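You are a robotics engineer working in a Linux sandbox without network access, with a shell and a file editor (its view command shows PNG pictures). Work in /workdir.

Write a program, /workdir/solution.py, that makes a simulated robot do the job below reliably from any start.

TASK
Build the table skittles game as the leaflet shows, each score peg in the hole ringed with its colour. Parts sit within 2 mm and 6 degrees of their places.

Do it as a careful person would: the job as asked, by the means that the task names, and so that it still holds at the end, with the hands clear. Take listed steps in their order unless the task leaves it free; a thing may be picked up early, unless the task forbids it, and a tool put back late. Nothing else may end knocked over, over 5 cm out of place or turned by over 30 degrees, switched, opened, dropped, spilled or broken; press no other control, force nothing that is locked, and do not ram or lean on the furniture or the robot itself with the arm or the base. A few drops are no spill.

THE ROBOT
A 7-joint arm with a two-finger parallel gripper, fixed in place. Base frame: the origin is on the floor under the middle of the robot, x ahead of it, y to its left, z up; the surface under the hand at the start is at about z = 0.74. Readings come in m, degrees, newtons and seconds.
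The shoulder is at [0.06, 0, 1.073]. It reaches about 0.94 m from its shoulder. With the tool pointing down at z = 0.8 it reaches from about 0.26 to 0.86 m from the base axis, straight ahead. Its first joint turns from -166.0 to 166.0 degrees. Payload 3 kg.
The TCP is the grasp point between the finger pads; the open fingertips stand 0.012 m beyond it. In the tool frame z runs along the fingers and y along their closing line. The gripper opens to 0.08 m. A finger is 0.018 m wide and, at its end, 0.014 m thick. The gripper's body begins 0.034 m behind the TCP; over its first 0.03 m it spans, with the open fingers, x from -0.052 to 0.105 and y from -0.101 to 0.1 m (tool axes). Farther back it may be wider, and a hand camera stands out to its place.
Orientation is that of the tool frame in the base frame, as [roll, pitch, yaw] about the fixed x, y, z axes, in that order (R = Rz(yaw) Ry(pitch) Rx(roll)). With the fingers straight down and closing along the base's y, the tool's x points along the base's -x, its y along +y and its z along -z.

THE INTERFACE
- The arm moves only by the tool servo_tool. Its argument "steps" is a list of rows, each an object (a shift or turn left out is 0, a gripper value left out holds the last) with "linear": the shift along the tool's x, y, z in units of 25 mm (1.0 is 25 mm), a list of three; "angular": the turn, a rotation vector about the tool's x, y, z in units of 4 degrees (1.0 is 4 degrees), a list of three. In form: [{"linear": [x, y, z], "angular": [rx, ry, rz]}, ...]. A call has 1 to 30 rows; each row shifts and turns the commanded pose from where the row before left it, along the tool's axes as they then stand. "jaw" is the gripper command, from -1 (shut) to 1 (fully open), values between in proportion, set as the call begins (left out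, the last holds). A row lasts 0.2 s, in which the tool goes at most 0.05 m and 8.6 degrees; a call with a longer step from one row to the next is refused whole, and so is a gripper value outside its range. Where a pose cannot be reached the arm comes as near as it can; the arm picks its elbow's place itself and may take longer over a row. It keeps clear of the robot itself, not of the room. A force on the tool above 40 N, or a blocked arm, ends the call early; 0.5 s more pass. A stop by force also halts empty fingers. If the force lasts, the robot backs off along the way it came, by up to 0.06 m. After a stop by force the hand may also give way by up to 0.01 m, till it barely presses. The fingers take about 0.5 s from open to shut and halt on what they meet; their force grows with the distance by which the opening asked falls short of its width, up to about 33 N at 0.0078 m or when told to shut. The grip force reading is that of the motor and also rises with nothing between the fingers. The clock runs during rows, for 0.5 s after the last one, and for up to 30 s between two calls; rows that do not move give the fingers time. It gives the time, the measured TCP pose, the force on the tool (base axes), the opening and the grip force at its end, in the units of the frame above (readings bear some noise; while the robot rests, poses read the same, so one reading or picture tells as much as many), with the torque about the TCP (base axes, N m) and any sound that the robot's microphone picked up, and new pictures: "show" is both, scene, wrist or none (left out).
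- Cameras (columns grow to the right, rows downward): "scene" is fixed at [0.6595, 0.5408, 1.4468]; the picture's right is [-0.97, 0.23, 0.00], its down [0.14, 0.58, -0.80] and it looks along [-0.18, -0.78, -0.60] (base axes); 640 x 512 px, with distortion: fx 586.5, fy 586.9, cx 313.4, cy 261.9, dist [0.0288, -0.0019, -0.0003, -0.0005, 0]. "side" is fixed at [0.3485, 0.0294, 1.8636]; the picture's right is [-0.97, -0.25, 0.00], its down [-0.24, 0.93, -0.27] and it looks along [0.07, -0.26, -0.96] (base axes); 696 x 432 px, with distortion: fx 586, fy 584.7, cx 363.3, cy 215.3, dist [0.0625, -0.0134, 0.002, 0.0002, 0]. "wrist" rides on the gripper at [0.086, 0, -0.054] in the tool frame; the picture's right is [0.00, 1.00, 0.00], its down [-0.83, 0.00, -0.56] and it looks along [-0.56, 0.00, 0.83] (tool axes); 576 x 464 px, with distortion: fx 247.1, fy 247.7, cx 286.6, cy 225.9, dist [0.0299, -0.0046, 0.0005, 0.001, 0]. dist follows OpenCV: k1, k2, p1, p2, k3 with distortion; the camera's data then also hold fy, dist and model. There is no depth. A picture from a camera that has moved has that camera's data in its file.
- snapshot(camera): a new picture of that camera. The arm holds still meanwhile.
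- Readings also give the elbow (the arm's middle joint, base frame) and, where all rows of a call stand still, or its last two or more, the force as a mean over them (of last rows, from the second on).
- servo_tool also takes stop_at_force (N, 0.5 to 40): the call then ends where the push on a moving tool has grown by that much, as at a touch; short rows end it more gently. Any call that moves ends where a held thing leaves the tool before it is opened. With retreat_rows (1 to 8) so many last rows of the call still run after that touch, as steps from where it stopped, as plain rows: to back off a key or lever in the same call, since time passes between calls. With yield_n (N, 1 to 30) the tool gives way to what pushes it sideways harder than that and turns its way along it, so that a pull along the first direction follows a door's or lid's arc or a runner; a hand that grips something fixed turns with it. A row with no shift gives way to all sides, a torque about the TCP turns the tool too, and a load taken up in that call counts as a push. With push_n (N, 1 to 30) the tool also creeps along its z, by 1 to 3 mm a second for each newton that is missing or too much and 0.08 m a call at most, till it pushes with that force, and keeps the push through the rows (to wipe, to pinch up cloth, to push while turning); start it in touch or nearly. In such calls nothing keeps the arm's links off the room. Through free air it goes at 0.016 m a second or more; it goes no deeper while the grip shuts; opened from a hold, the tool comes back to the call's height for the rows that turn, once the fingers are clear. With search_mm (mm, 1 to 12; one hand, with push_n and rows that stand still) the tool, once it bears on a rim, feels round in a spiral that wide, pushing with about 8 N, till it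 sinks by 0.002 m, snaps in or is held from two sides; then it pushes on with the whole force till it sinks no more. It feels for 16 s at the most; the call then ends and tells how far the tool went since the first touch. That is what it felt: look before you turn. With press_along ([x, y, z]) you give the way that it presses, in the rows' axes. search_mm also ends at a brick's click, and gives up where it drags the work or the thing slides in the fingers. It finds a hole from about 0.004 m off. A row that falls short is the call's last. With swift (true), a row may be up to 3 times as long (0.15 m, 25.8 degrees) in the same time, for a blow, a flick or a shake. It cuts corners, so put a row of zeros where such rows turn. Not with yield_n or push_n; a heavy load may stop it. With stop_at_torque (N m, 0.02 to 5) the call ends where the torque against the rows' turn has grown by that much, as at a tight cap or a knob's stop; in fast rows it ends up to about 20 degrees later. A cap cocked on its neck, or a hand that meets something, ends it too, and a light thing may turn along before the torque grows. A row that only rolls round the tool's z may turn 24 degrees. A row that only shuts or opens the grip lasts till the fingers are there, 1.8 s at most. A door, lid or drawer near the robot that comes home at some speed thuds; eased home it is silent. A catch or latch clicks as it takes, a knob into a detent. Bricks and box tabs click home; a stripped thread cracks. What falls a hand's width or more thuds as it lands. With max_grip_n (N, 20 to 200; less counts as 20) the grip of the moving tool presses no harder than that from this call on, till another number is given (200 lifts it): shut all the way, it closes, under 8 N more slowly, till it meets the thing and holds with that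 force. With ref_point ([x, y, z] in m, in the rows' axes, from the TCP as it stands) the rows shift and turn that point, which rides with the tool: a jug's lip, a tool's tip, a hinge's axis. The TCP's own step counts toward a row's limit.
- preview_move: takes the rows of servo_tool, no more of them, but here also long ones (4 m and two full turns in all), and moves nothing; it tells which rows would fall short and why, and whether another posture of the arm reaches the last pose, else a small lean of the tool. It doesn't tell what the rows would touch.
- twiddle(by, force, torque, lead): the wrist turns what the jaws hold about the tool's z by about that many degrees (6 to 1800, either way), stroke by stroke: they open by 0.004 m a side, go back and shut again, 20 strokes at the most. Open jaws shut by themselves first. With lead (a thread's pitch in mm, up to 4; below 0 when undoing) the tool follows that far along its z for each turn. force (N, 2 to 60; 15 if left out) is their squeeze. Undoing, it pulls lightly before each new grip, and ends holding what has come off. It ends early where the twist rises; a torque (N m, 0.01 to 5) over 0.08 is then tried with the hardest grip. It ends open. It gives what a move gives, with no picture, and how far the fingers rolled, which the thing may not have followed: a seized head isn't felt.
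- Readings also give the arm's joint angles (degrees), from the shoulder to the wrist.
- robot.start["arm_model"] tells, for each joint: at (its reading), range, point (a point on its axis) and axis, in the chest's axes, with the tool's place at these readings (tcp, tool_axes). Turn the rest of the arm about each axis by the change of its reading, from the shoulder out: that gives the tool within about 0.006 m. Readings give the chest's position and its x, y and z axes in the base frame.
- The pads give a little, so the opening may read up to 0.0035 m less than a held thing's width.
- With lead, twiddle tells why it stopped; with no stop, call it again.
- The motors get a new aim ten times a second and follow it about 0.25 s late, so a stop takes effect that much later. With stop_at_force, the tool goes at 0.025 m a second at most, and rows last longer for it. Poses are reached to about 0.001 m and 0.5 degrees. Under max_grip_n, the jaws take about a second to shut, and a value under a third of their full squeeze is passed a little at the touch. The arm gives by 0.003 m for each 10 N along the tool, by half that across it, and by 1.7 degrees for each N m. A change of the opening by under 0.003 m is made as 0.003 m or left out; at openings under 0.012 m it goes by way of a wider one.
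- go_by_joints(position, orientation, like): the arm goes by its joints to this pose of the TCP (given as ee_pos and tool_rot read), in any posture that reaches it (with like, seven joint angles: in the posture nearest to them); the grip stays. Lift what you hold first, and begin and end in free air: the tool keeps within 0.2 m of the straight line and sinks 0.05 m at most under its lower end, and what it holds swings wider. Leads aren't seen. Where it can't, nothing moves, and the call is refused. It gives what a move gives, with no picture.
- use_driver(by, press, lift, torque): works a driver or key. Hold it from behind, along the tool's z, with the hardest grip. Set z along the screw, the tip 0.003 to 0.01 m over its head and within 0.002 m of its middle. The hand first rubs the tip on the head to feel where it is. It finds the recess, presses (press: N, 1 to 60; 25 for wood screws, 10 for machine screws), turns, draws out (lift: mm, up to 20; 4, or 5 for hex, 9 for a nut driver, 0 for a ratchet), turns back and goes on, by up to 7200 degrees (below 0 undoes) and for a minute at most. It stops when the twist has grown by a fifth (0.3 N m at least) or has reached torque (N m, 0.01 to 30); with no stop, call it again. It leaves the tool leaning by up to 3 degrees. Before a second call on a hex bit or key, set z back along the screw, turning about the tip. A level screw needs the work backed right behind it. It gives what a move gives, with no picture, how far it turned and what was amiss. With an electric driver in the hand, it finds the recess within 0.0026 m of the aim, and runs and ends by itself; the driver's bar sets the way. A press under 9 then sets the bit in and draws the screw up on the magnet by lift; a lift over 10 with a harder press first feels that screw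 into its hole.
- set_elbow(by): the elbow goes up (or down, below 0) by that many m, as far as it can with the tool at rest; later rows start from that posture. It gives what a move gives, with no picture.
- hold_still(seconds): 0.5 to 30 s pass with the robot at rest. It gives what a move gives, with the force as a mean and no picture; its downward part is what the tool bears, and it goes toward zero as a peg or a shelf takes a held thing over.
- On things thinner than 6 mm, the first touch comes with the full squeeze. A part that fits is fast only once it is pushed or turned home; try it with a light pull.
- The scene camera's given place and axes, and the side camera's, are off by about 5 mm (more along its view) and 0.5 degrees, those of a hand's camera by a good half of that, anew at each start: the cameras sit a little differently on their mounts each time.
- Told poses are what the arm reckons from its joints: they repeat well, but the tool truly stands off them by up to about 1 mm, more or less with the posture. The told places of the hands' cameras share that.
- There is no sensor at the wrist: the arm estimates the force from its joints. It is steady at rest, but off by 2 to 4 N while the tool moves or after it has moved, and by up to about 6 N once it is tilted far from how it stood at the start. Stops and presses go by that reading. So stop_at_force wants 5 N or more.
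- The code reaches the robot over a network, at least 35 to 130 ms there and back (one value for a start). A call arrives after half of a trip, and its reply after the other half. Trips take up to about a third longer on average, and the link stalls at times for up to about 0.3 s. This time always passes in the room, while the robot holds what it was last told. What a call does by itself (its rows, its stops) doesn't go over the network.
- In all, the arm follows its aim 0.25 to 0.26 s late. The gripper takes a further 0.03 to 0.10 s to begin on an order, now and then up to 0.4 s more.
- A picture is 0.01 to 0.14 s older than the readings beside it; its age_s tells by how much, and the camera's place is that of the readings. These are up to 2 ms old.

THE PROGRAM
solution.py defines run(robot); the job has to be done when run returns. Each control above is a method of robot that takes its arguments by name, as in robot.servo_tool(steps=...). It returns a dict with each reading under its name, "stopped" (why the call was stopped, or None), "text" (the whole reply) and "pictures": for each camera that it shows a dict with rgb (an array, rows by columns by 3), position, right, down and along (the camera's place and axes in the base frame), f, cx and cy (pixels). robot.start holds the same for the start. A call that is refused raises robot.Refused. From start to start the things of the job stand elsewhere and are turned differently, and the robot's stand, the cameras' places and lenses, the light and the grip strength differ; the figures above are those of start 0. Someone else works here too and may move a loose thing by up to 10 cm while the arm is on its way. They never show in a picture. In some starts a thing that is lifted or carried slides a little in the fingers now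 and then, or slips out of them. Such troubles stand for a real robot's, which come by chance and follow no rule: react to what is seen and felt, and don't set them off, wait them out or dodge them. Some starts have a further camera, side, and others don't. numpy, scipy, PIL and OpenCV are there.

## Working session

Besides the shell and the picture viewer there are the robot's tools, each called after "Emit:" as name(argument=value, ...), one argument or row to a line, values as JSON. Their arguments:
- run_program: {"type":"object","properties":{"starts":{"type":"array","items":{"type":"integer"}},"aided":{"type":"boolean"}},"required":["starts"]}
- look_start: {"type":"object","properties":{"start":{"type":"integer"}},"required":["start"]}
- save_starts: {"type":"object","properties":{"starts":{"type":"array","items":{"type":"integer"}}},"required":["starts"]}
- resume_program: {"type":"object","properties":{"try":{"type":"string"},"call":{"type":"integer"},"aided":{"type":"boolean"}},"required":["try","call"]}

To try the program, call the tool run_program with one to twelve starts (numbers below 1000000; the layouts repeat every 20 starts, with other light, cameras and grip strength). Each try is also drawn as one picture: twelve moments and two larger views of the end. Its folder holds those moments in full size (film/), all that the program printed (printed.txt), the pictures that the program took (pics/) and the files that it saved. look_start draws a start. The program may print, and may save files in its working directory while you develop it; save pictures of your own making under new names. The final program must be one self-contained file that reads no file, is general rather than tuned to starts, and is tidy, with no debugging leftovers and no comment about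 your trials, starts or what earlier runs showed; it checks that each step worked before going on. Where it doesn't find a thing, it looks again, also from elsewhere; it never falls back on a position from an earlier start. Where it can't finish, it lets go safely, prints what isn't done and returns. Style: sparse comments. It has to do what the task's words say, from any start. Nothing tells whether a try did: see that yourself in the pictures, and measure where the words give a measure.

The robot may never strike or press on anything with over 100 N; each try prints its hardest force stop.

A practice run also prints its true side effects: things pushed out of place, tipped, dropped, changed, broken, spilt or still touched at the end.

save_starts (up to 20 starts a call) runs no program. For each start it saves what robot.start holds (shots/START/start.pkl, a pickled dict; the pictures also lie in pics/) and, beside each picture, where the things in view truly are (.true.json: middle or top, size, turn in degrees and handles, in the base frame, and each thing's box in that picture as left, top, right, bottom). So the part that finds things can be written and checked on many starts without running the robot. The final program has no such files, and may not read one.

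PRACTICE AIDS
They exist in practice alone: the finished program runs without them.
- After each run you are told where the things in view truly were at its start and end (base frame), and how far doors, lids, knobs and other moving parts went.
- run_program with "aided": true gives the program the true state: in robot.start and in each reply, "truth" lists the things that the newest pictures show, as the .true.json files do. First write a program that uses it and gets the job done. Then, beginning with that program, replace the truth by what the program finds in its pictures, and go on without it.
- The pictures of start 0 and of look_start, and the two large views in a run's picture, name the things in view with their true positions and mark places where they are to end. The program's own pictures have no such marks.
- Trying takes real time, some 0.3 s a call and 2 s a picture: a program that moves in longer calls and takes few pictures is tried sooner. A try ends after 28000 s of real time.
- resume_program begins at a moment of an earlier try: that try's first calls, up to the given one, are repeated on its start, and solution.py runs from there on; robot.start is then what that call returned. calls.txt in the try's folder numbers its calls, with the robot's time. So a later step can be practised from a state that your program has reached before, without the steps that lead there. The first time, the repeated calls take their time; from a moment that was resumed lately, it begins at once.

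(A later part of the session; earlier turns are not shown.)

```bash
cd /workdir && ls dev dev/src && wc -l dev/src/*.py && cat dev/mk.sh && cat dev/src/a_zdev.py && cat dev/src/z_run.py
```

```text
dev:
cal0.pkl
col.pkl
ed.py
exp0.py
groove_cases.pkl
groove_views.pkl
head0.py
lib.py
m1.py
m2.py
m3.py
m4.py
mk.sh
show.py
src
src_old
src_old2
src_old3
src_old4
t_a.py
t_board.py
t_calls.py
t_case.py
t_col.py
t_col2.py
t_col3.py
t_col4.py
t_col5.py
t_det.py
t_det2.py
t_fix.py
t_fix2.py
t_groove.py
t_groove2.py
t_hold.py
t_ik.py
t_lens.py
t_like.py
t_like2.py
t_log.py
t_look.py
t_pic.py
t_plan.py
t_prof.py
t_prof2.py
t_raw.py
t_rec.py
t_ring.py
t_sheet.py
t_sheet2.py
t_slide.py
t_track.py
t_why.py
tri.py
x_common.py
x_p1.py
x_p2.py
x_p3.py
x_survey.py
x_track.py

dev/src:
a_geom.py
a_zdev.py
b_shapes.py
c_view.py
d_parts.py
e_arm.py
f_plan.py
g_job.py
z_run.py
  123 dev/src/a_geom.py
   13 dev/src/a_zdev.py
  236 dev/src/b_shapes.py
  296 dev/src/c_view.py
  271 dev/src/d_parts.py
  213 dev/src/e_arm.py
  344 dev/src/f_plan.py
  433 dev/src/g_job.py
   12 dev/src/z_run.py
 1941 total
#!/bin/bash
cd /workdir/dev; cat src/[a-y]_*.py ${1:-src/z_run.py} > ../solution.py; python3 -m py_compile ../solution.py && date
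import pickle, zlib  # DEV
np.set_printoptions(suppress=True, precision=2, linewidth=200)  # DEV
NOTE, LOG, STATES = [], [], []  # DEV
def log_view(arm, job=[None]):  # DEV
    p = arm.reply["pictures"]["wrist"]; key = zlib.crc32(np.ascontiguousarray(p["rgb"]).tobytes())  # DEV
    if not LOG or LOG[-1]["key"] != key:  # DEV
        import sys  # DEV
        j = arm.job  # DEV
        LOG.append(dict(key=key, call=arm.calls, who=[sys._getframe(k).f_code.co_name for k in (2, 3)], meta={k: v for k, v in p.items() if k != "rgb"}, reached=arm.reached, frame=arm.frame, mount=arm.mount, width=arm.width, lighting=arm.lighting, board=j.bench.board, leaflet=j.bench.leaflet, hold=j.hold, held=j.bench.parts.index(j.held) if j.held in j.bench.parts else None, parts=[(q.name, q.pose, q.seat) for q in j.bench.parts]))  # DEV
def dump_state(job):  # DEV
    a, b = job.arm, job.bench  # DEV
    STATES.append(dict(call=a.calls, frame=a.frame, mount=a.mount, lighting=a.lighting, aim=a.aim, board=b.board, leaflet=b.leaflet, seats=[tuple(s) for s in b.seats], parts=[(q.name, q.pose, q.seat) for q in b.parts]))  # DEV
    pickle.dump(dict(log=LOG, states=STATES, start={k: v for k, v in job.robot.start.items() if k != "pictures"}), open("log.pkl", "wb"))  # DEV


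def run(robot):
    job = Job(robot)
    try:
        job.get_bearings()
        job.build()
    except (Trouble, robot.Refused) as trouble:
        print(f"Stopped: {trouble}.")
    left = [job.bench.seats[k].name for k in job.open_seats()]
    print("Not in place: " + ", ".join(left) if left else "The game is built." if job.bench.seats else "Nothing is built.")
    print("-" * 1100, "time", job.arm.reply["time"], left)  # DEV
```

```bash
cd /workdir && cat dev/src/g_job.py
```

```text
# ---------------------------------------------------------------- looking

TABLE_HEIGHT = 740
WHOLE_BENCH = (-520, -225), (560, 240)


class Lookout:
    """Keeps the picture of the bench true."""

    def __init__(self, robot):
        self.robot, self.arm, self.bench = robot, Arm(robot), Bench()
        self.held = self.hold = None  # the part in the hand and its pose in the tool frame
        self.span = self.slant = 0  # its width between the pads; how far the hand has leant with it
        self.surveys = 0
        self.arm.job = self  # DEV

    def clear(self, poses):
        return self.bench.air_is_clear(poses, self.held, self.hold)

    def look(self, sights):
        """Takes a picture for each (target, yaw, tilt, distance) from the nearest pose in reach."""
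        arm, views = self.arm, []
        for target, yaw, tilt, distance in sights:
            target = np.array(target, float)
            off = wrap(arm.outward(target) - yaw)
            ways = sorted(itertools.product((0, 0.3, 0.6, 1), (0, 10, 20, 30, -10, -25), (0, 30, 70)),
                          key=lambda w: abs(w[0] * off) * 0.3 + abs(w[1]) + w[2] / 3)
            poses = [arm.sight(target, yaw + a * off, tilt + b, distance + c) for a, b, c in ways]
            for T, reached in zip(poses, arm.solve(poses)[1]):
                if reached and norm(T[:2, 3] - arm.shoulder[:2]) > 300 and self.clear([T]):
                    arm.travel(T, self.clear, None if self.held else 80, look=True)
                    views.append(arm.view())
                    break
        return views

    def spot_from_above(self, distance):
        """The board's pose in a picture of where it is thought to be, or None."""
        middle = apply(self.bench.board, BOARD.middle)
        for view in self.look([(middle, 90, 20, distance)]):
            T, score = spot_board(view, middle, distance / 2, BOARD_TOP, distance / 170)
            print("   spot", twist(T)[[0, 1, 5]], score)  # DEV
            if score > 0.75:
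                return T
        return None

    def find_board(self):
        """Sets the bench frame by the board, as the fixed cameras or else the hand's camera see it."""
        arm = self.arm
        found = [spot_board(View(picture, told_camera(picture)), X * 300, 750, TABLE_HEIGHT + BOARD_TOP, 4)
                 for name, picture in self.robot.start["pictures"].items() if name != "wrist"]
        guesses = [(T, 280) for T, score in sorted(found, key=lambda f: -f[1]) if score > 0.8]
        guesses += [(spin(Z, turn) @ shift(520, 0, TABLE_HEIGHT) @ spin(Z, -90), 480)
                    for turn in (0, 35, 70, -35, -70)]
        for arm.frame, distance in guesses:
            T = self.spot_from_above(distance)
            if T is not None:
                arm.frame = arm.frame @ T
                return
        raise Trouble("the board was not found")

    def calibrate(self, views, spread, reaches):
        """Corrects the bench frame and the camera's mount so that all views agree on the board."""
        sigma = np.array([5, 5, 5, 0.1, 0.1, 2, 3, 3, 6, 0.5, 0.5, 0.5]) * spread
        x, met, count = fit(BOARD, views, lambda x, v: inv(v.camera @ motion(x[6:])) @ motion(x[:6]), sigma, reaches)
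        print("   cal", x, met @ count / count.sum())  # DEV
        if met @ count < 0.5 * max(count.sum(), 500):
            raise Trouble("the board's marks were not seen clearly")
        frame, mount = motion(x[:6]), motion(x[6:])
        self.arm.frame, self.arm.mount = self.arm.frame @ frame, self.arm.mount @ mount
        return [view.corrected(frame, mount) for view in views]

    def survey(self):
        """Pictures of the whole bench, each time from somewhat other places."""
        aside = (0, 1, -1)[self.surveys % 3]
        self.surveys += 1
        row = np.array([-430, -310, -170, 0, 170, 290, 400, 490]) + 30 * aside
        return self.look([((x, -90, 20), 90 + 35 * aside, 20, 300) for x in row] +
                         [((x, 90, 20), 90 + 35 * aside, 25, 280) for x in row[::-1]])

    def get_bearings(self):
        """Finds the board, the leaflet and the parts."""
        arm, bench = self.arm, self.bench
        self.find_board()
        sights = (0, 12, 210), (-75, 25, 190), (-30, 45, 190), (20, 28, 160), (75, 40, 200), (125, 22, 210)
        close = self.look([(BOARD.middle, 90 + yaw, tilt, distance) for yaw, tilt, distance in sights])
        close = self.calibrate(close, 1, (8, 5, 3, 1.5, 1.5))
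        bench.seats = list_seats(read_rings(close))
        views = self.calibrate(close + self.survey(), 0.4, (3, 2, 1.5, 1.5))[len(close):]
        arm.lighting = read_lighting(views, bench.board)
        for view in views:
            view.lighting = arm.lighting
        bench.leaflet = spot_leaflet(views)
        self.update(views, *WHOLE_BENCH)

    def update(self, views, low, high):
        """Checks the loose parts that the views show between low and high, and seeks the missing ones."""
        bench = self.bench
        for part in bench.loose():
            if not over(part.middle, low, high) or len(part.covers(views, bench.parts)) < 2:
                continue
            found = Part(part.name, part.pose)
            found.converge(views, [p for p in bench.parts if p is not part], bench.board)
            found.settle()
            if found.quality < 0.3:
                print("   gone", part.name, part.middle, found.quality)  # DEV
                bench.parts.remove(part)
            elif part.apart(found.pose) > 3:
                print("   shifted", part.name, part.middle, found.middle, part.apart(found.pose), found.quality)  # DEV
                bench.parts[bench.parts.index(part)] = found
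                found.refine(found.best_views(views, 7), bench.parts)
        if bench.missing():
            n = len(bench.parts)  # DEV
            bench.parts += detect(views, bench.missing(), low, high, bench, bench.parts)
            print("   found", [(p.name, p.middle.round(), round(p.tilt), round(p.quality, 2)) for p in bench.parts[n:] if n or p.tilt > 2 or p.quality < 0.45], dict(bench.missing()))  # DEV

    def inspect(self, part):
        """Looks at a loose part from three sides, to know exactly how it lies or where it has gone."""
        bench, middle = self.bench, part.middle
        views = self.look([(middle, self.arm.outward(middle) + yaw, 38, 190) for yaw in (-65, 55, 175)])
        before = part.pose  # DEV
        part.converge(views, bench.parts, bench.board)
        if part.quality < 0.3:
            print("   lost", part.name, middle, part.quality)  # DEV
            bench.parts.remove(part)
        else:
            part.refine(views, bench.parts)
            print("   inspect %s %s t%.1f q%.2f moved %.1f sure %.2f" % (part.name, part.middle.round(), part.tilt, part.quality, part.apart(before), getattr(part, "sure", 0)))  # DEV
        self.update(views, middle[:2] - 140, middle[:2] + 140)
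        for other in bench.loose():
            other.inspected |= norm(other.middle - middle) < 25

    def track_board(self, views, looseness=1):
        """Follows the board, which lies loose. Returns False if its marks are not where they should show."""
        bench, shapes = self.bench, [(p.shape, p.pose) for p in self.bench.parts]

        def moved(x):
            return bench.board @ shift(*x[:2]) @ spin(Z, x[2])

        x, met, count = fit(BOARD, views, lambda x, v: v.inverse @ moved(x), np.array([1, 1, 0.4]) * looseness,
                            (3 * looseness, 3, 2, 1.5), [v.clear_of(v.eye - Z * 2000, shapes) for v in views])
        seen = met @ count > max(0.5 * count.sum(), 10)
        NOTE.append("b(%.1f %.1f %.1f|%.2f %d)" % (*x, met @ count / max(count.sum(), 1), count.sum()))  # DEV
        if seen:
            bench.move_board(moved(x))
        return seen or count.sum() < 20

    def audit(self):
        """Looks at the game from all sides; parts that are not in their seats count as loose again."""
        bench = self.bench
        middle = apply(bench.board, BOARD.middle)
        views = self.look([(middle, self.arm.outward(middle) + yaw, 32, 240) for yaw in (-70, 10, 90, 175)])
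        if not self.track_board(views, 3):
            T = self.spot_from_above(320)
            if T is None:
                raise Trouble("the board was not found again")
            bench.move_board(T)
            self.track_board(views, 3)
        for part in bench.parts:
            if part.seat is not None and not part.is_there(views, bench.parts):
                print(f"The {part.name} is out of its place.")
                part.seat, part.inspected = None, False
        self.update(views, middle[:2] - 200, middle[:2] + 200)
        print("   audit", *NOTE)  # DEV
        NOTE.clear()  # DEV


# ---------------------------------------------------------------- the job

class Job(Lookout):
    def aim_at(self, move):
        """Checks from above that the part and its neighbours are as thought; returns the tool's goal."""
        arm, bench, part = self.arm, self.bench, move.part
        arm.travel(move.start.tool, self.clear, 80, look=True, above=45)
        view, found = arm.view(), Part(part.name, part.pose)
        quality = found.refit([view], (2, 2, 0, 0, 0, 2), (4, 3, 2, 1.5), [p for p in bench.parts if p is not part])
        NOTE.append("aim(%.1f q%.2f)" % (part.apart(found.pose), quality))  # DEV
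        doubted = [p for p in bench.loose() if norm(p.middle - part.middle) < 200
                   and max(p.covers([view], bench.parts), default=1) < 0.17]
        if quality < 0.15 or part.apart(found.pose) > 3:
            doubted.insert(0, part)
        for other in doubted:
            if other.doubts < 2:
                other.doubts += 1
                print("   doubt", other.name, other.middle, other.covers([view], bench.parts), *NOTE)  # DEV
                self.inspect(other)
                return None
        return found.pose @ inv(part.pose) @ move.start.tool if part not in doubted else move.start.tool

    def take(self, move, tool):
        arm, part = self.arm, move.part
        arm.follow([shift(z=arm.goal[2, 3] - tool[2, 3]) @ tool], move.start.opening, rest=2)
        if not arm.move(shift(z=8) @ tool, 5, stop_at_force=10):
            arm.move(tool, 2, stop_at_force=10)
        NOTE.append("t%s" % twist(inv(tool) @ arm.tool)[:3].round(1))  # DEV
        if not arm.near(tool):
            part.failed.append(tool)
            raise Trouble(f"the way to the {part.name} was blocked")
        arm.follow([], 0, rest=3)
        NOTE.append("w%.1f" % arm.width)  # DEV
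        if not -3.5 < arm.width - move.grip.width < 1.5:
            part.failed.append(tool)
            self.let_go(move.start.opening)
            raise Trouble(f"the fingers did not close squarely on the {part.name}")
        miss = twist(inv(arm.tool) @ tool) * [1, 0, 1, 0, 1, 0]
        self.held, self.hold = part, motion(miss) @ inv(move.grip.pose)
        self.span, self.slant = move.grip.width, abs(tool[2, 0])

    def let_go(self, opening):
        """Opens the fingers and rises clear of what they held."""
        arm = self.arm
        arm.follow([], opening, rest=2)
        self.held = None
        arm.move(shift(z=55) @ arm.goal, 15, look=True)

    @property
    def is_holding(self):
        return self.held is not None and self.arm.width > self.span - 4

    def fit_held(self, start, sigma, reaches):
        """How well the held part fits the picture near the hold start, and its hold after the fit."""
        arm, part = self.arm, Part(self.held.name, self.arm.tool @ start)
        part.refit([arm.view()], sigma, reaches, axes=arm.tool)
        return (part.quality + part.met) / 2, inv(arm.tool) @ part.pose

    def find_held(self, margin):
        """The hold, and another one if the picture shows by this margin that the part has slid."""
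        if not self.is_holding:
            raise Trouble(f"the {self.held.name} slipped from the fingers")
        quality, hold = self.fit_held(self.hold, (0.6, 0.3, 0.5, 0, 0.7, 0), (3, 2, 1.5))
        # Between the pads it can slide downward and turn.
        self.slant = max(self.slant, abs(self.arm.tool[2, 0]))
        sigma = (0.7 + 5 * self.slant, 0.3, 6, 0, 8, 0)
        starts = [spin(Y, turn) for turn in (0, 10, -10, 22, -22)]
        starts += [shift(depth * self.slant * side, 0, depth) for depth in (6, 12, 17)
                   for side in ((0, 1, -1) if self.slant > 0.3 else (0,))]
        better, slid = max((self.fit_held(start @ self.hold, sigma, (14, 9, 5, 3, 2, 1.5))
                            for start in starts[:1 if quality > 0.7 else None]), key=lambda f: f[0])
        has_slid = better > max(quality + margin, 0.45)
        NOTE.append("%s(%.1f %.1f %.1f q%.2f/%.2f)" % ("SLID" if has_slid else "h", *twist((slid if has_slid else hold) @ inv(self.hold))[[0, 2, 4]], quality, better))  # DEV
        return hold, slid if has_slid else None

    def measure_hold(self):
        """Looks at the held part against the plain mat, where it shows best."""
        spot = Planner(self.arm, self.bench, self.held).bare_spot()
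        self.look([(spot, self.arm.outward(spot), 34, 240)])
        NOTE.append("MAT")  # DEV
        slid = self.find_held(0.08)[1]
        if slid is not None:
            self.hold = slid
            if self.held.shape not in (PEG, TOP):
                raise Trouble(f"the {self.held.name} slid in the fingers and has to be taken anew")

    def carry(self, targets, above):
        """Brings the held part to this height above the best of the targets; returns the stance and hold there."""
        arm = self.arm
        for measured in (False, True):
            end = Planner(arm, self.bench, self.held).leave(self.hold, self.span, targets)
            if end.tool is None:
                raise Trouble(f"there is no room to leave the {self.held.name} as it is held")
            arm.travel(end.tool, self.clear, look=True, above=above)
            hold, slid = self.find_held(0.15)
            if slid is None or measured:
                return end, hold
            self.measure_hold()

    def lower(self, home, hold, depth):
        """Lines the held part up just over its seat and lowers it till it bears. Returns what is left to go."""
        arm, foot = self.arm, apply(hold, self.held.shape.hulls[0])
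        brink = shift(z=depth + 2) @ home
        # The arm comes to rest anywhere within half a millimetre of its aim, so it comes till it stands well.
        for n in range(8):
            aside = pose(bearing(137 * n) + Z * 3.5) @ about(home[:3, 3], spin(Z, 1.2 * (-1) ** n))
            stopped = arm.follow([aside @ brink, brink], stop_at_force=8)
            miss = norm((apply(arm.tool, foot) - apply(home, foot))[:, :2], axis=1).max()
            NOTE.append("%.1f" % miss)  # DEV
            if stopped or miss < 0.3 + 0.04 * n:
                break
        arm.move(shift(z=-7) @ home, 2, rest=0, stop_at_force=8)
        NOTE.append("end%s F%.0f" % ((arm.tool[:3, 3] - home[:3, 3]).round(1), arm.force[2]))  # DEV
        if arm.tool[2, 3] > home[2, 3] + 1.5 and depth > 5 and self.is_holding:
            arm.follow([], rest=3, push_n=12, search_mm=2, press_along=(-arm.tool[2, :3]).tolist())
            NOTE.append("SEARCH%s" % (arm.tool[:3, 3] - home[:3, 3]).round(1))  # DEV
        return arm.tool[2, 3] - home[2, 3]

    def insert(self, seat, nudge):
        """Puts the held part into the seat, aiming off by nudge along the pads. Returns whether it went in."""
        arm, bench, part = self.arm, self.bench, self.held
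        end, hold = self.carry([(0, bench.board @ seat.pose)], seat.depth + 20)
        place = inv(bench.board) @ end.part_pose
        if not self.track_board([arm.view()]) and not self.track_board([arm.view()], 4):
            raise Trouble("the board is not where it was")
        entry = shift(z=seat.depth + 7) @ bench.board @ place @ inv(hold)
        path = [shift(z=arm.goal[2, 3] - entry[2, 3]) @ entry]
        if arm.follow(path + arm.line(path[0], entry, 5), look=True, stop_at_force=10):
            raise Trouble(f"something is in the way of the {seat.name}")
        self.track_board([arm.view()])
        left = self.lower(bench.board @ place @ inv(hold) @ shift(nudge), hold, seat.depth)
        if left > min(seat.depth / 2, 4) or not self.is_holding:
            return False
        arm.follow([arm.tool], rest=0)
        part.pose, part.seat = bench.board @ place, next((k for k, s in enumerate(bench.seats) if s is seat), None)
        self.let_go(end.opening)
        if not self.track_board([arm.view()]) and not self.track_board([arm.view()], 4) \
                or not part.is_there([arm.view()], bench.parts):
            self.audit()
        return True

    def set_down(self, targets):
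        """Leaves the held part at one of these free places, to be taken anew."""
        arm, part = self.arm, self.held
        end, hold = self.carry(targets, 20)
        home = end.part_pose @ inv(hold)
        if not arm.move(shift(z=6) @ home, 5, stop_at_force=8):
            arm.move(shift(z=-7) @ home, 1.5, rest=0, stop_at_force=6)
        NOTE.append("down%.1f F%.0f" % (arm.tool[2, 3] - home[2, 3], arm.force[2]))  # DEV
        if arm.tool[2, 3] > home[2, 3] + 20 or not self.is_holding:
            raise Trouble(f"the {part.name} could not be set down")
        arm.follow([arm.tool], rest=0)
        part.pose = shift(z=home[2, 3] - arm.tool[2, 3]) @ arm.tool @ hold
        part.inspected, part.doubts, part.failed = False, 0, []
        part.settle()
        self.let_go(end.opening)

    def drag(self, move, tool):
        """Presses lightly on a part that cannot be gripped where it lies, and slides it clear."""
        arm, part = self.arm, move.part
        way = move.targets[0][1] @ inv(part.pose)
        arm.follow([shift(z=arm.goal[2, 3] - tool[2, 3]) @ tool], 0, rest=3)
        if not arm.move(shift(z=5) @ tool, 5, stop_at_force=10):
            arm.move(shift(z=-12) @ tool, 1.5, rest=0, stop_at_force=6)
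        NOTE.append("DRAG%s touch%.1f F%s" % (way[:2, 3].round(), arm.tool[2, 3] - tool[2, 3] + 3, arm.force.round()))  # DEV
        if arm.tool[2, 3] < tool[2, 3] + 4:
            pressed = shift(z=-2) @ arm.goal
            arm.follow([pressed] + arm.line(pressed, way @ pressed, 4), stop_at_force=25)
            NOTE.append("F%s" % arm.force.round())  # DEV
            part.pose = way @ part.pose
        arm.move(shift(z=55) @ arm.goal, 15)
        self.inspect(part)

    def choose(self, seat):
        """The next move toward filling the seat: strays on the board first, making room last."""
        bench = self.bench
        mine = [p for p in bench.loose() if p.name == bench.seats[seat].name]
        near = [p for p in bench.loose() if any(p.gap(other) < 45 for other in mine if other is not p)]
        for parts in (list(filter(bench.on_board, bench.loose())), mine, near):
            move = best_move(self.arm, bench, parts, bench.seats[seat])
            unsure = [p for p in ([move.part] if move else parts) if not p.inspected and (not move or p.is_tricky)]
            if unsure:
                return self.inspect(unsure[0])
            if move:
                return move
        for part in mine:
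            move = Planner(self.arm, bench, part).drag()
            if move:
                return move
        raise Trouble(f"no {bench.seats[seat].name} can be taken")

    def step(self, seat):
        """Looks at what needs looking at, then moves one part."""
        for _ in range(8):
            move = self.choose(seat)
            tool = self.aim_at(move) if move else None
            if tool is not None:
                break
        else:
            raise Trouble("the parts could not be made out")
        if move.grip is None:
            return self.drag(move, tool)
        NOTE.insert(0, "%d %.0fs %s %s p%d L%d" % (seat, self.arm.reply["time"], move.part.name, move.part.middle.round(), move.grip.pitch, norm(lean_and_yaw(tool)[0])))  # DEV
        self.take(move, tool)
        if move.seat is None:
            return self.set_down(move.targets)
        for nudge in (0, 0, 0.8, -0.8):
            if self.insert(move.seat, nudge):
                return
            self.measure_hold()
        raise Trouble(f"the {move.part.name} would not go in")

    def free_hand(self):
        """Sets down what the hand still holds, or notes that it is lost."""
        arm, part = self.arm, self.held
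        for _ in range(3):
            if not self.is_holding:
                break
            planner = Planner(arm, self.bench, part)
            as_held = pose((0, 0, 0), (arm.tool @ self.hold)[:3, :3])
            targets = [(cost + extra, T) for extra, turns in next_rests(Part(part.name, as_held)) + [(60, [as_held])]
                       for cost, T in planner.free_places(turns)]
            try:
                self.set_down(targets)
            except Trouble as trouble:
                print(f"Trouble: {trouble}.")
        if self.held:
            self.bench.parts.remove(part)
            if self.is_holding:
                arm.move(shift(z=MAT_TOP + 12 - arm.goal[2, 3]) @ arm.goal, 3, stop_at_force=6)
            self.let_go(min(arm.width + 10, 80))

    def open_seats(self):
        return [k for k in range(len(self.bench.seats)) if all(p.seat != k for p in self.bench.parts)]

    def build(self):
        """Fills the seats in order until an audit finds them all filled or no try is left."""
        bench, tries, audited, sought = self.bench, Counter(), False, 0
        while True:
            seats = [k for k in self.open_seats() if tries[k] < 8]
            if any(bench.seats[k].name == "post" for k in self.open_seats()):
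                seats = [k for k in seats if not bench.seats[k].name.endswith("rail")]
            if self.arm.reply["time"] > 2000: return  # DEV
            if not seats and audited:
                return
            try:
                sought = sought + 1 if bench.missing() else 0
                if 0 < sought <= 3:
                    self.update(self.survey(), *WHOLE_BENCH)
                elif not audited and (not seats or audited is None):
                    audited = True
                    self.audit()
                else:
                    tries[seats[0]] += 1
                    audited = False
                    self.step(seats[0])
            except (Trouble, self.robot.Refused) as trouble:
                print(f"Trouble: {trouble}.")
                self.free_hand()
                audited = None
                for part in bench.loose():
                    part.inspected = False
            finally:  # DEV
                print(*NOTE)  # DEV
                NOTE.clear()  # DEV
                dump_state(self)  # DEV
```

```bash
cd /workdir && cat dev/src/e_arm.py dev/src/a_geom.py
```

```text
# ---------------------------------------------------------------- the arm

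DOWN = np.diag([-1.0, 1, -1, 1])


def hand_pose(place, yaw, lean=(0, 0, 0)):
    """The tool pointing down with its camera looking along the heading yaw, then leant over."""
    return motion(np.r_[place, lean]) @ spin(Z, yaw) @ DOWN


def lean_and_yaw(T):
    lean = swing(-Z, T[:3, 2])
    return twist(lean)[3:], heading(-(inv(lean) @ T)[:3, 0])


class Chain:
    """The arm's kinematics in the base frame, for many postures at once."""

    def __init__(self, start):
        model = start["arm_model"]
        chest = pose(np.array(start["chest position"]) * 1000, np.array(start["chest axes"]).T)
        self.zero = np.array(model["at"])
        self.low, self.high = np.array(model["range"], float).T + [[5, 5, 5, 23, 5, 6, 14], [-5] * 6 + [-14]]
        self.points = apply(chest, np.array(model["point"]) * 1000)
        self.axes = unit(np.array(model["axis"]) @ chest[:3, :3].T)
        self.tool = chest @ pose(np.array(model["tcp"]) * 1000, np.array(model["tool_axes"]).T)
        self.cross = np.array([np.cross(np.eye(3), a) for a in self.axes])
        self.shoulder = self.points[0]

    def forward(self, q):
        """Tool axes, tool place, and each joint's axis and point."""
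        R, p = np.tile(np.eye(3), (len(q), 1, 1)), np.zeros((len(q), 3))
        axes, points = [], []
        for t, a, o, K in zip(np.radians(q - self.zero).T, self.axes, self.points, self.cross):
            axes.append(R @ a)
            points.append(R @ o + p)
            t = t[:, None, None]
            R = R @ (np.eye(3) + np.sin(t) * K + (1 - np.cos(t)) * (K @ K))
            p = points[-1] - R @ o
        return R @ self.tool[:3, :3], R @ self.tool[:3, 3] + p, np.stack(axes, 1), np.stack(points, 1)

    def natural(self, T):
        turn = heading(T[:3, 3] - 200 * T[:3, 2] - self.shoulder)
        middle = (self.low[6] + self.high[6]) / 2
        return np.array([turn, 25, 0, 110, 0, 45, middle + wrap(turn - lean_and_yaw(T)[1] - middle)])

    def solve(self, poses):
        """Postures for these poses with the elbow up, and whether they reach them."""
        q = np.array([self.natural(T) for T in poses])
        for i in range(24):
            q = np.clip(q, self.low, self.high)
            R, p, axes, points = self.forward(q)
            error = np.c_[(poses[:, :3, 3] - p) / 400,
                          Rotation.from_matrix(poses[:, :3, :3] @ R.transpose(0, 2, 1)).as_rotvec()]
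            J = np.concatenate([np.cross(axes, p[:, None] - points) / 400, axes], 2)
            J[:, 2] = 0
            solver = J @ inv(J.transpose(0, 2, 1) @ J + np.eye(6) * 2e-4)
            dq = np.degrees(solver @ error[..., None])[..., 0]
            q = q + dq / np.maximum(abs(dq).max(1, keepdims=True) / 20, 1)
        return q, (norm(error[:, :3], axis=1) < 1 / 400) & (norm(error[:, 3:], axis=1) < 0.006)


class Arm:
    """Moves the tool to poses in the bench frame and takes pictures."""

    def __init__(self, robot):
        self.robot, self.chain = robot, Chain(robot.start)
        self.frame = np.eye(4)
        self.read(robot.start)
        self.aim = self.reached
        self.mount = inv(self.reached) @ told_camera(robot.start["pictures"]["wrist"])
        self.lighting = None

    def read(self, reply):
        self.reply, self.seen = reply, None
        self.calls = getattr(self, "calls", -1) + 1  # DEV
        turn = Rotation.from_euler("xyz", reply["tool_rot"], degrees=True)
        self.reached = pose(np.array(reply["ee_pos"]) * 1000, turn.as_matrix())
        self.joints = np.array(reply["joint angles"])
        self.width = reply["width"] * 1000

    @property
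    def tool(self):
        return inv(self.frame) @ self.reached

    @property
    def goal(self):
        return inv(self.frame) @ self.aim

    @property  # DEV
    def force(self):  # DEV
        return np.array(self.reply.get("mean force", self.reply["wrist_force"])) @ self.frame[:3, :3]  # DEV
  # DEV
    @property
    def shoulder(self):
        return apply(inv(self.frame), self.chain.shoulder)

    def solve(self, poses):
        return self.chain.solve(self.frame @ np.array(poses))

    def follow(self, path, opening=None, look=False, rest=1, **options):
        """Runs through the poses, one row each. Returns why the arm stopped early, if it did."""
        path = [self.frame @ T for T in path]
        path += [path[-1] if path else self.aim] * rest
        if opening is not None:
            options["jaw"] = float(np.clip(opening / 40 - 1, -1, 1))
        while path:
            leg, path = [self.aim] + path[:30], path[30:]
            steps = [twist(inv(A) @ B) for A, B in zip(leg, leg[1:])]
            rows = [{"linear": (s[:3] / 25).tolist(), "angular": (s[3:] / 4).tolist()} for s in steps]
            self.read(self.robot.servo_tool(steps=rows, show="wrist" if look and not path else "none", **options))
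            self.aim, stopped = leg[-1], self.reply["stopped"]
            if stopped: NOTE.append("[%s]" % stopped[:60] if "force" not in stopped[:60] else "")  # DEV
            if stopped or "push_n" in options:
                self.aim = self.reached
                if "row's line" in (stopped or ""):
                    way = [blend(A, B, s) for A, B in zip(leg, leg[1:]) for s in np.linspace(0, 1, 21)]
                    self.aim = min(way, key=lambda T: norm(twist(inv(T) @ self.reached)))
                return stopped
        return None

    def line(self, A, B, step=40.0, yaw_turn=None):
        """Poses from A to B, at most step apart."""
        (lean_a, yaw_a), (lean_b, yaw_b) = lean_and_yaw(A), lean_and_yaw(B)
        turn = wrap(yaw_b - yaw_a) if yaw_turn is None else yaw_turn
        count = int(max(norm(B[:3, 3] - A[:3, 3]) / step, (abs(turn) + norm(lean_b - lean_a)) / 8)) + 1
        return [hand_pose(A[:3, 3] + (B[:3, 3] - A[:3, 3]) * s, yaw_a + turn * s,
                          lean_a + (lean_b - lean_a) * s) for s in np.arange(1, count + 1) / count]

    def move(self, T, step=40.0, **options):
        return self.follow(self.line(self.goal, T, step), **options)

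    def crossing(self, T, clear):
        """The lowest clear way across to above T, turning and leaning in the order that suits the wrist."""
        def way(height, turn, upright):
            first, last = (shift(z=max(height - P[2, 3], 0)) @ P for P in (self.goal, T))
            A, B = (hand_pose(P[:3, 3], lean_and_yaw(P)[1]) if u else P for P, u in zip((first, last), upright))
            nearest = min(340, *(norm((P[:3, 3] - self.shoulder)[:2]) for P in (A, B)))
            across = self.line(A, B, 35, turn)
            for P in across:
                out = (P[:3, 3] - self.shoulder) * [1, 1, 0]
                P[:3, 3] += unit(out) * max(nearest - norm(out), 0)
            return [first] + self.line(first, A) * upright[0] + across + self.line(B, last) * upright[1]

        def roughness(manner):
            q, reached = self.solve(way(160, *manner))
            return (abs(np.diff(q, axis=0, prepend=[self.joints])).max(1) ** 2).sum() + 300 * (~reached).sum()

        turn = (lean_and_yaw(T)[1] - lean_and_yaw(self.goal)[1]) % 360
        uprights = itertools.product(*(range(1 + (P[2, 2] > -0.95)) for P in (self.goal, T)))
        manner = min(itertools.product((turn, turn - 360), uprights), key=roughness)
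        for height in range(100, 400, 10):
            path = way(height, *manner)
            if clear(path):
                break
        return path

    def travel(self, T, clear, opening=None, look=False, above=0):
        """Goes up, across and down to T, or stays at least this far above T if above is given."""
        T = shift(z=above) @ T
        path = self.crossing(T, clear)
        stopped = None
        if path[0][2, 3] > self.goal[2, 3] + 1:
            stopped = self.move(path[0], 25, rest=0)
        stopped = stopped or self.follow(path[1:], opening, rest=0)
        posture = self.solve([path[-1]])[0][0]
        if not stopped and (above or not self.near(path[-1]) or abs(self.joints - posture).max() > 22):
            self.take_posture(posture)
        if above:
            T = next((P for P in (shift(z=h) @ T for h in range(0, 300, 5)) if clear([P])), path[-1])
        stopped = stopped or self.move(T, 30, look=look, rest=2)
        if stopped or not self.near(T):
            print("   TRAVEL", stopped, twist(inv(T) @ self.tool), self.joints, posture)  # DEV
            raise Trouble(stopped or "the arm did not get where it was sent")

    def take_posture(self, joints):
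        """Brings the elbow back up and the tool exactly to its aim; both wander as rows add up."""
        turn = Rotation.from_matrix(self.aim[:3, :3]).as_euler("xyz", degrees=True)
        before, miss = self.joints, twist(inv(self.aim) @ self.reached)  # DEV
        try:
            self.read(self.robot.go_by_joints(position=(self.aim[:3, 3] / 1000).tolist(),
                                              orientation=turn.tolist(), like=joints.tolist()))
            if self.reply["stopped"]:
                self.aim = self.reached
                raise Trouble(self.reply["stopped"])
        except self.robot.Refused:
            print("   REFUSED", __import__("sys").exc_info()[1])  # DEV
            self.read(self.robot.set_elbow(by=0.2))
        if abs(before - joints).max() > 70 or abs(miss).max() > 4: print("   posture", miss.round(), before.round(), joints.round(), self.joints.round())  # DEV

    def near(self, T):
        miss = twist(inv(T) @ self.tool)
        return norm(miss[:3]) < 2.5 and norm(miss[3:]) < 1.5

    def view(self):
        """The hand camera's picture from the present pose."""
        if "wrist" not in self.reply["pictures"]:
            self.follow([], look=True)
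        if self.seen is None:
            log_view(self)  # DEV
            self.seen = View(self.reply["pictures"]["wrist"], self.tool @ self.mount, self.tool, self.width, self.lighting)
        return self.seen

    def sight(self, target, yaw, tilt, distance):
        """The tool pose from which the camera looks at target along this heading and tilt."""
        along = bearing(yaw) * np.sin(np.radians(tilt)) - Z * np.cos(np.radians(tilt))
        down = np.cross(along, bearing(yaw + 90))
        return frame_of(target - along * distance, along, down) @ inv(self.mount)

    def outward(self, place):
        return heading(place - self.shoulder)

"""Builds the table skittles game in the order of its leaflet.

Lengths are in mm and angles in degrees. Poses are 4x4 matrices in the bench frame, which has its
origin on the table top under the middle of the board as first seen, x along the board, z up.
"""
import itertools
from collections import Counter, namedtuple

import cv2
import numpy as np
from numpy.linalg import inv, norm
from scipy import ndimage
from scipy.spatial import cKDTree
from scipy.spatial.transform import Rotation

X, Y, Z = np.eye(3)


class Trouble(Exception):
    """A step did not go as planned."""


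# ---------------------------------------------------------------- geometry

def unit(v):
    v = np.asarray(v, float)
    return v / np.maximum(norm(v, axis=-1, keepdims=True), 1e-12)


def pose(place, axes=np.eye(3)):
    T = np.eye(4)
    T[:3, :3], T[:3, 3] = axes, place
    return T


def shift(x=0.0, y=0.0, z=0.0):
    return pose((x, y, z))


def motion(v):
    """The pose given by a shift and a rotation vector."""
    return pose(v[:3], cv2.Rodrigues(np.radians(np.asarray(v[3:6], float)))[0])


def spin(axis, angle):
    return motion(np.r_[0, 0, 0, np.asarray(axis, float) * angle])


def twist(T):
    """The inverse of motion."""
    return np.r_[T[:3, 3], Rotation.from_matrix(T[:3, :3]).as_rotvec(degrees=True)]


def apply(T, points):
    return np.asarray(points, float) @ T[:3, :3].T + T[:3, 3]


def angle(a, b):
    return np.degrees(np.arccos(np.clip(unit(a) @ unit(b), -1, 1)))


def heading(v):
    return np.degrees(np.arctan2(v[1], v[0]))


def bearing(degrees):
    return np.array([np.cos(np.radians(degrees)), np.sin(np.radians(degrees)), 0])


def wrap(degrees, period=360):
    return (degrees + period / 2) % period - period / 2


def frame_of(place, z, y):
    """The pose with this z axis and its y axis as near to y as can be."""
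    z = unit(z)
    x = unit(np.cross(y, z))
    return pose(place, np.c_[x, np.cross(z, x), z])


def swing(a, b):
    """The shortest turn that takes direction a to direction b."""
    axis = np.cross(a, b)
    if norm(axis) < 1e-9:
        axis = np.cross(a, X if abs(unit(a)[0]) < 0.9 else Y)
    return spin(unit(axis), angle(a, b))


def about(point, T):
    """The turn T made about this point."""
    return pose(point) @ T @ pose(-np.asarray(point))


def blend(A, B, share):
    T = A @ motion(twist(inv(A) @ B) * share)
    T[:3, 3] = A[:3, 3] + (B[:3, 3] - A[:3, 3]) * share
    return T


def corners(low, high):
    return np.array(list(itertools.product(*zip(low, high))), float)


def box_distance(points, low, high):
    """Signed distance of points from a box."""
    d = np.maximum(np.subtract(low, points), np.subtract(points, high))
    return norm(np.maximum(d, 0), axis=-1) + np.minimum(d.max(-1), 0)


def box_skin(low, high, step):
    ticks = [np.linspace(a, b, int(np.ceil((b - a) / step)) + 1) for a, b in zip(low, high)]
    grid = np.stack(np.meshgrid(*ticks, indexing="ij"), -1).reshape(-1, 3)
    return grid[box_distance(grid, low, high) > -1e-6]


def box_edges(low, high, step):
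    skin = box_skin(low, high, step)
    return skin[(np.isclose(skin, low) | np.isclose(skin, high)).sum(1) > 1]


def ramp(value, low, high):
    return np.clip((value - low) / (high - low), 0, 1)
```

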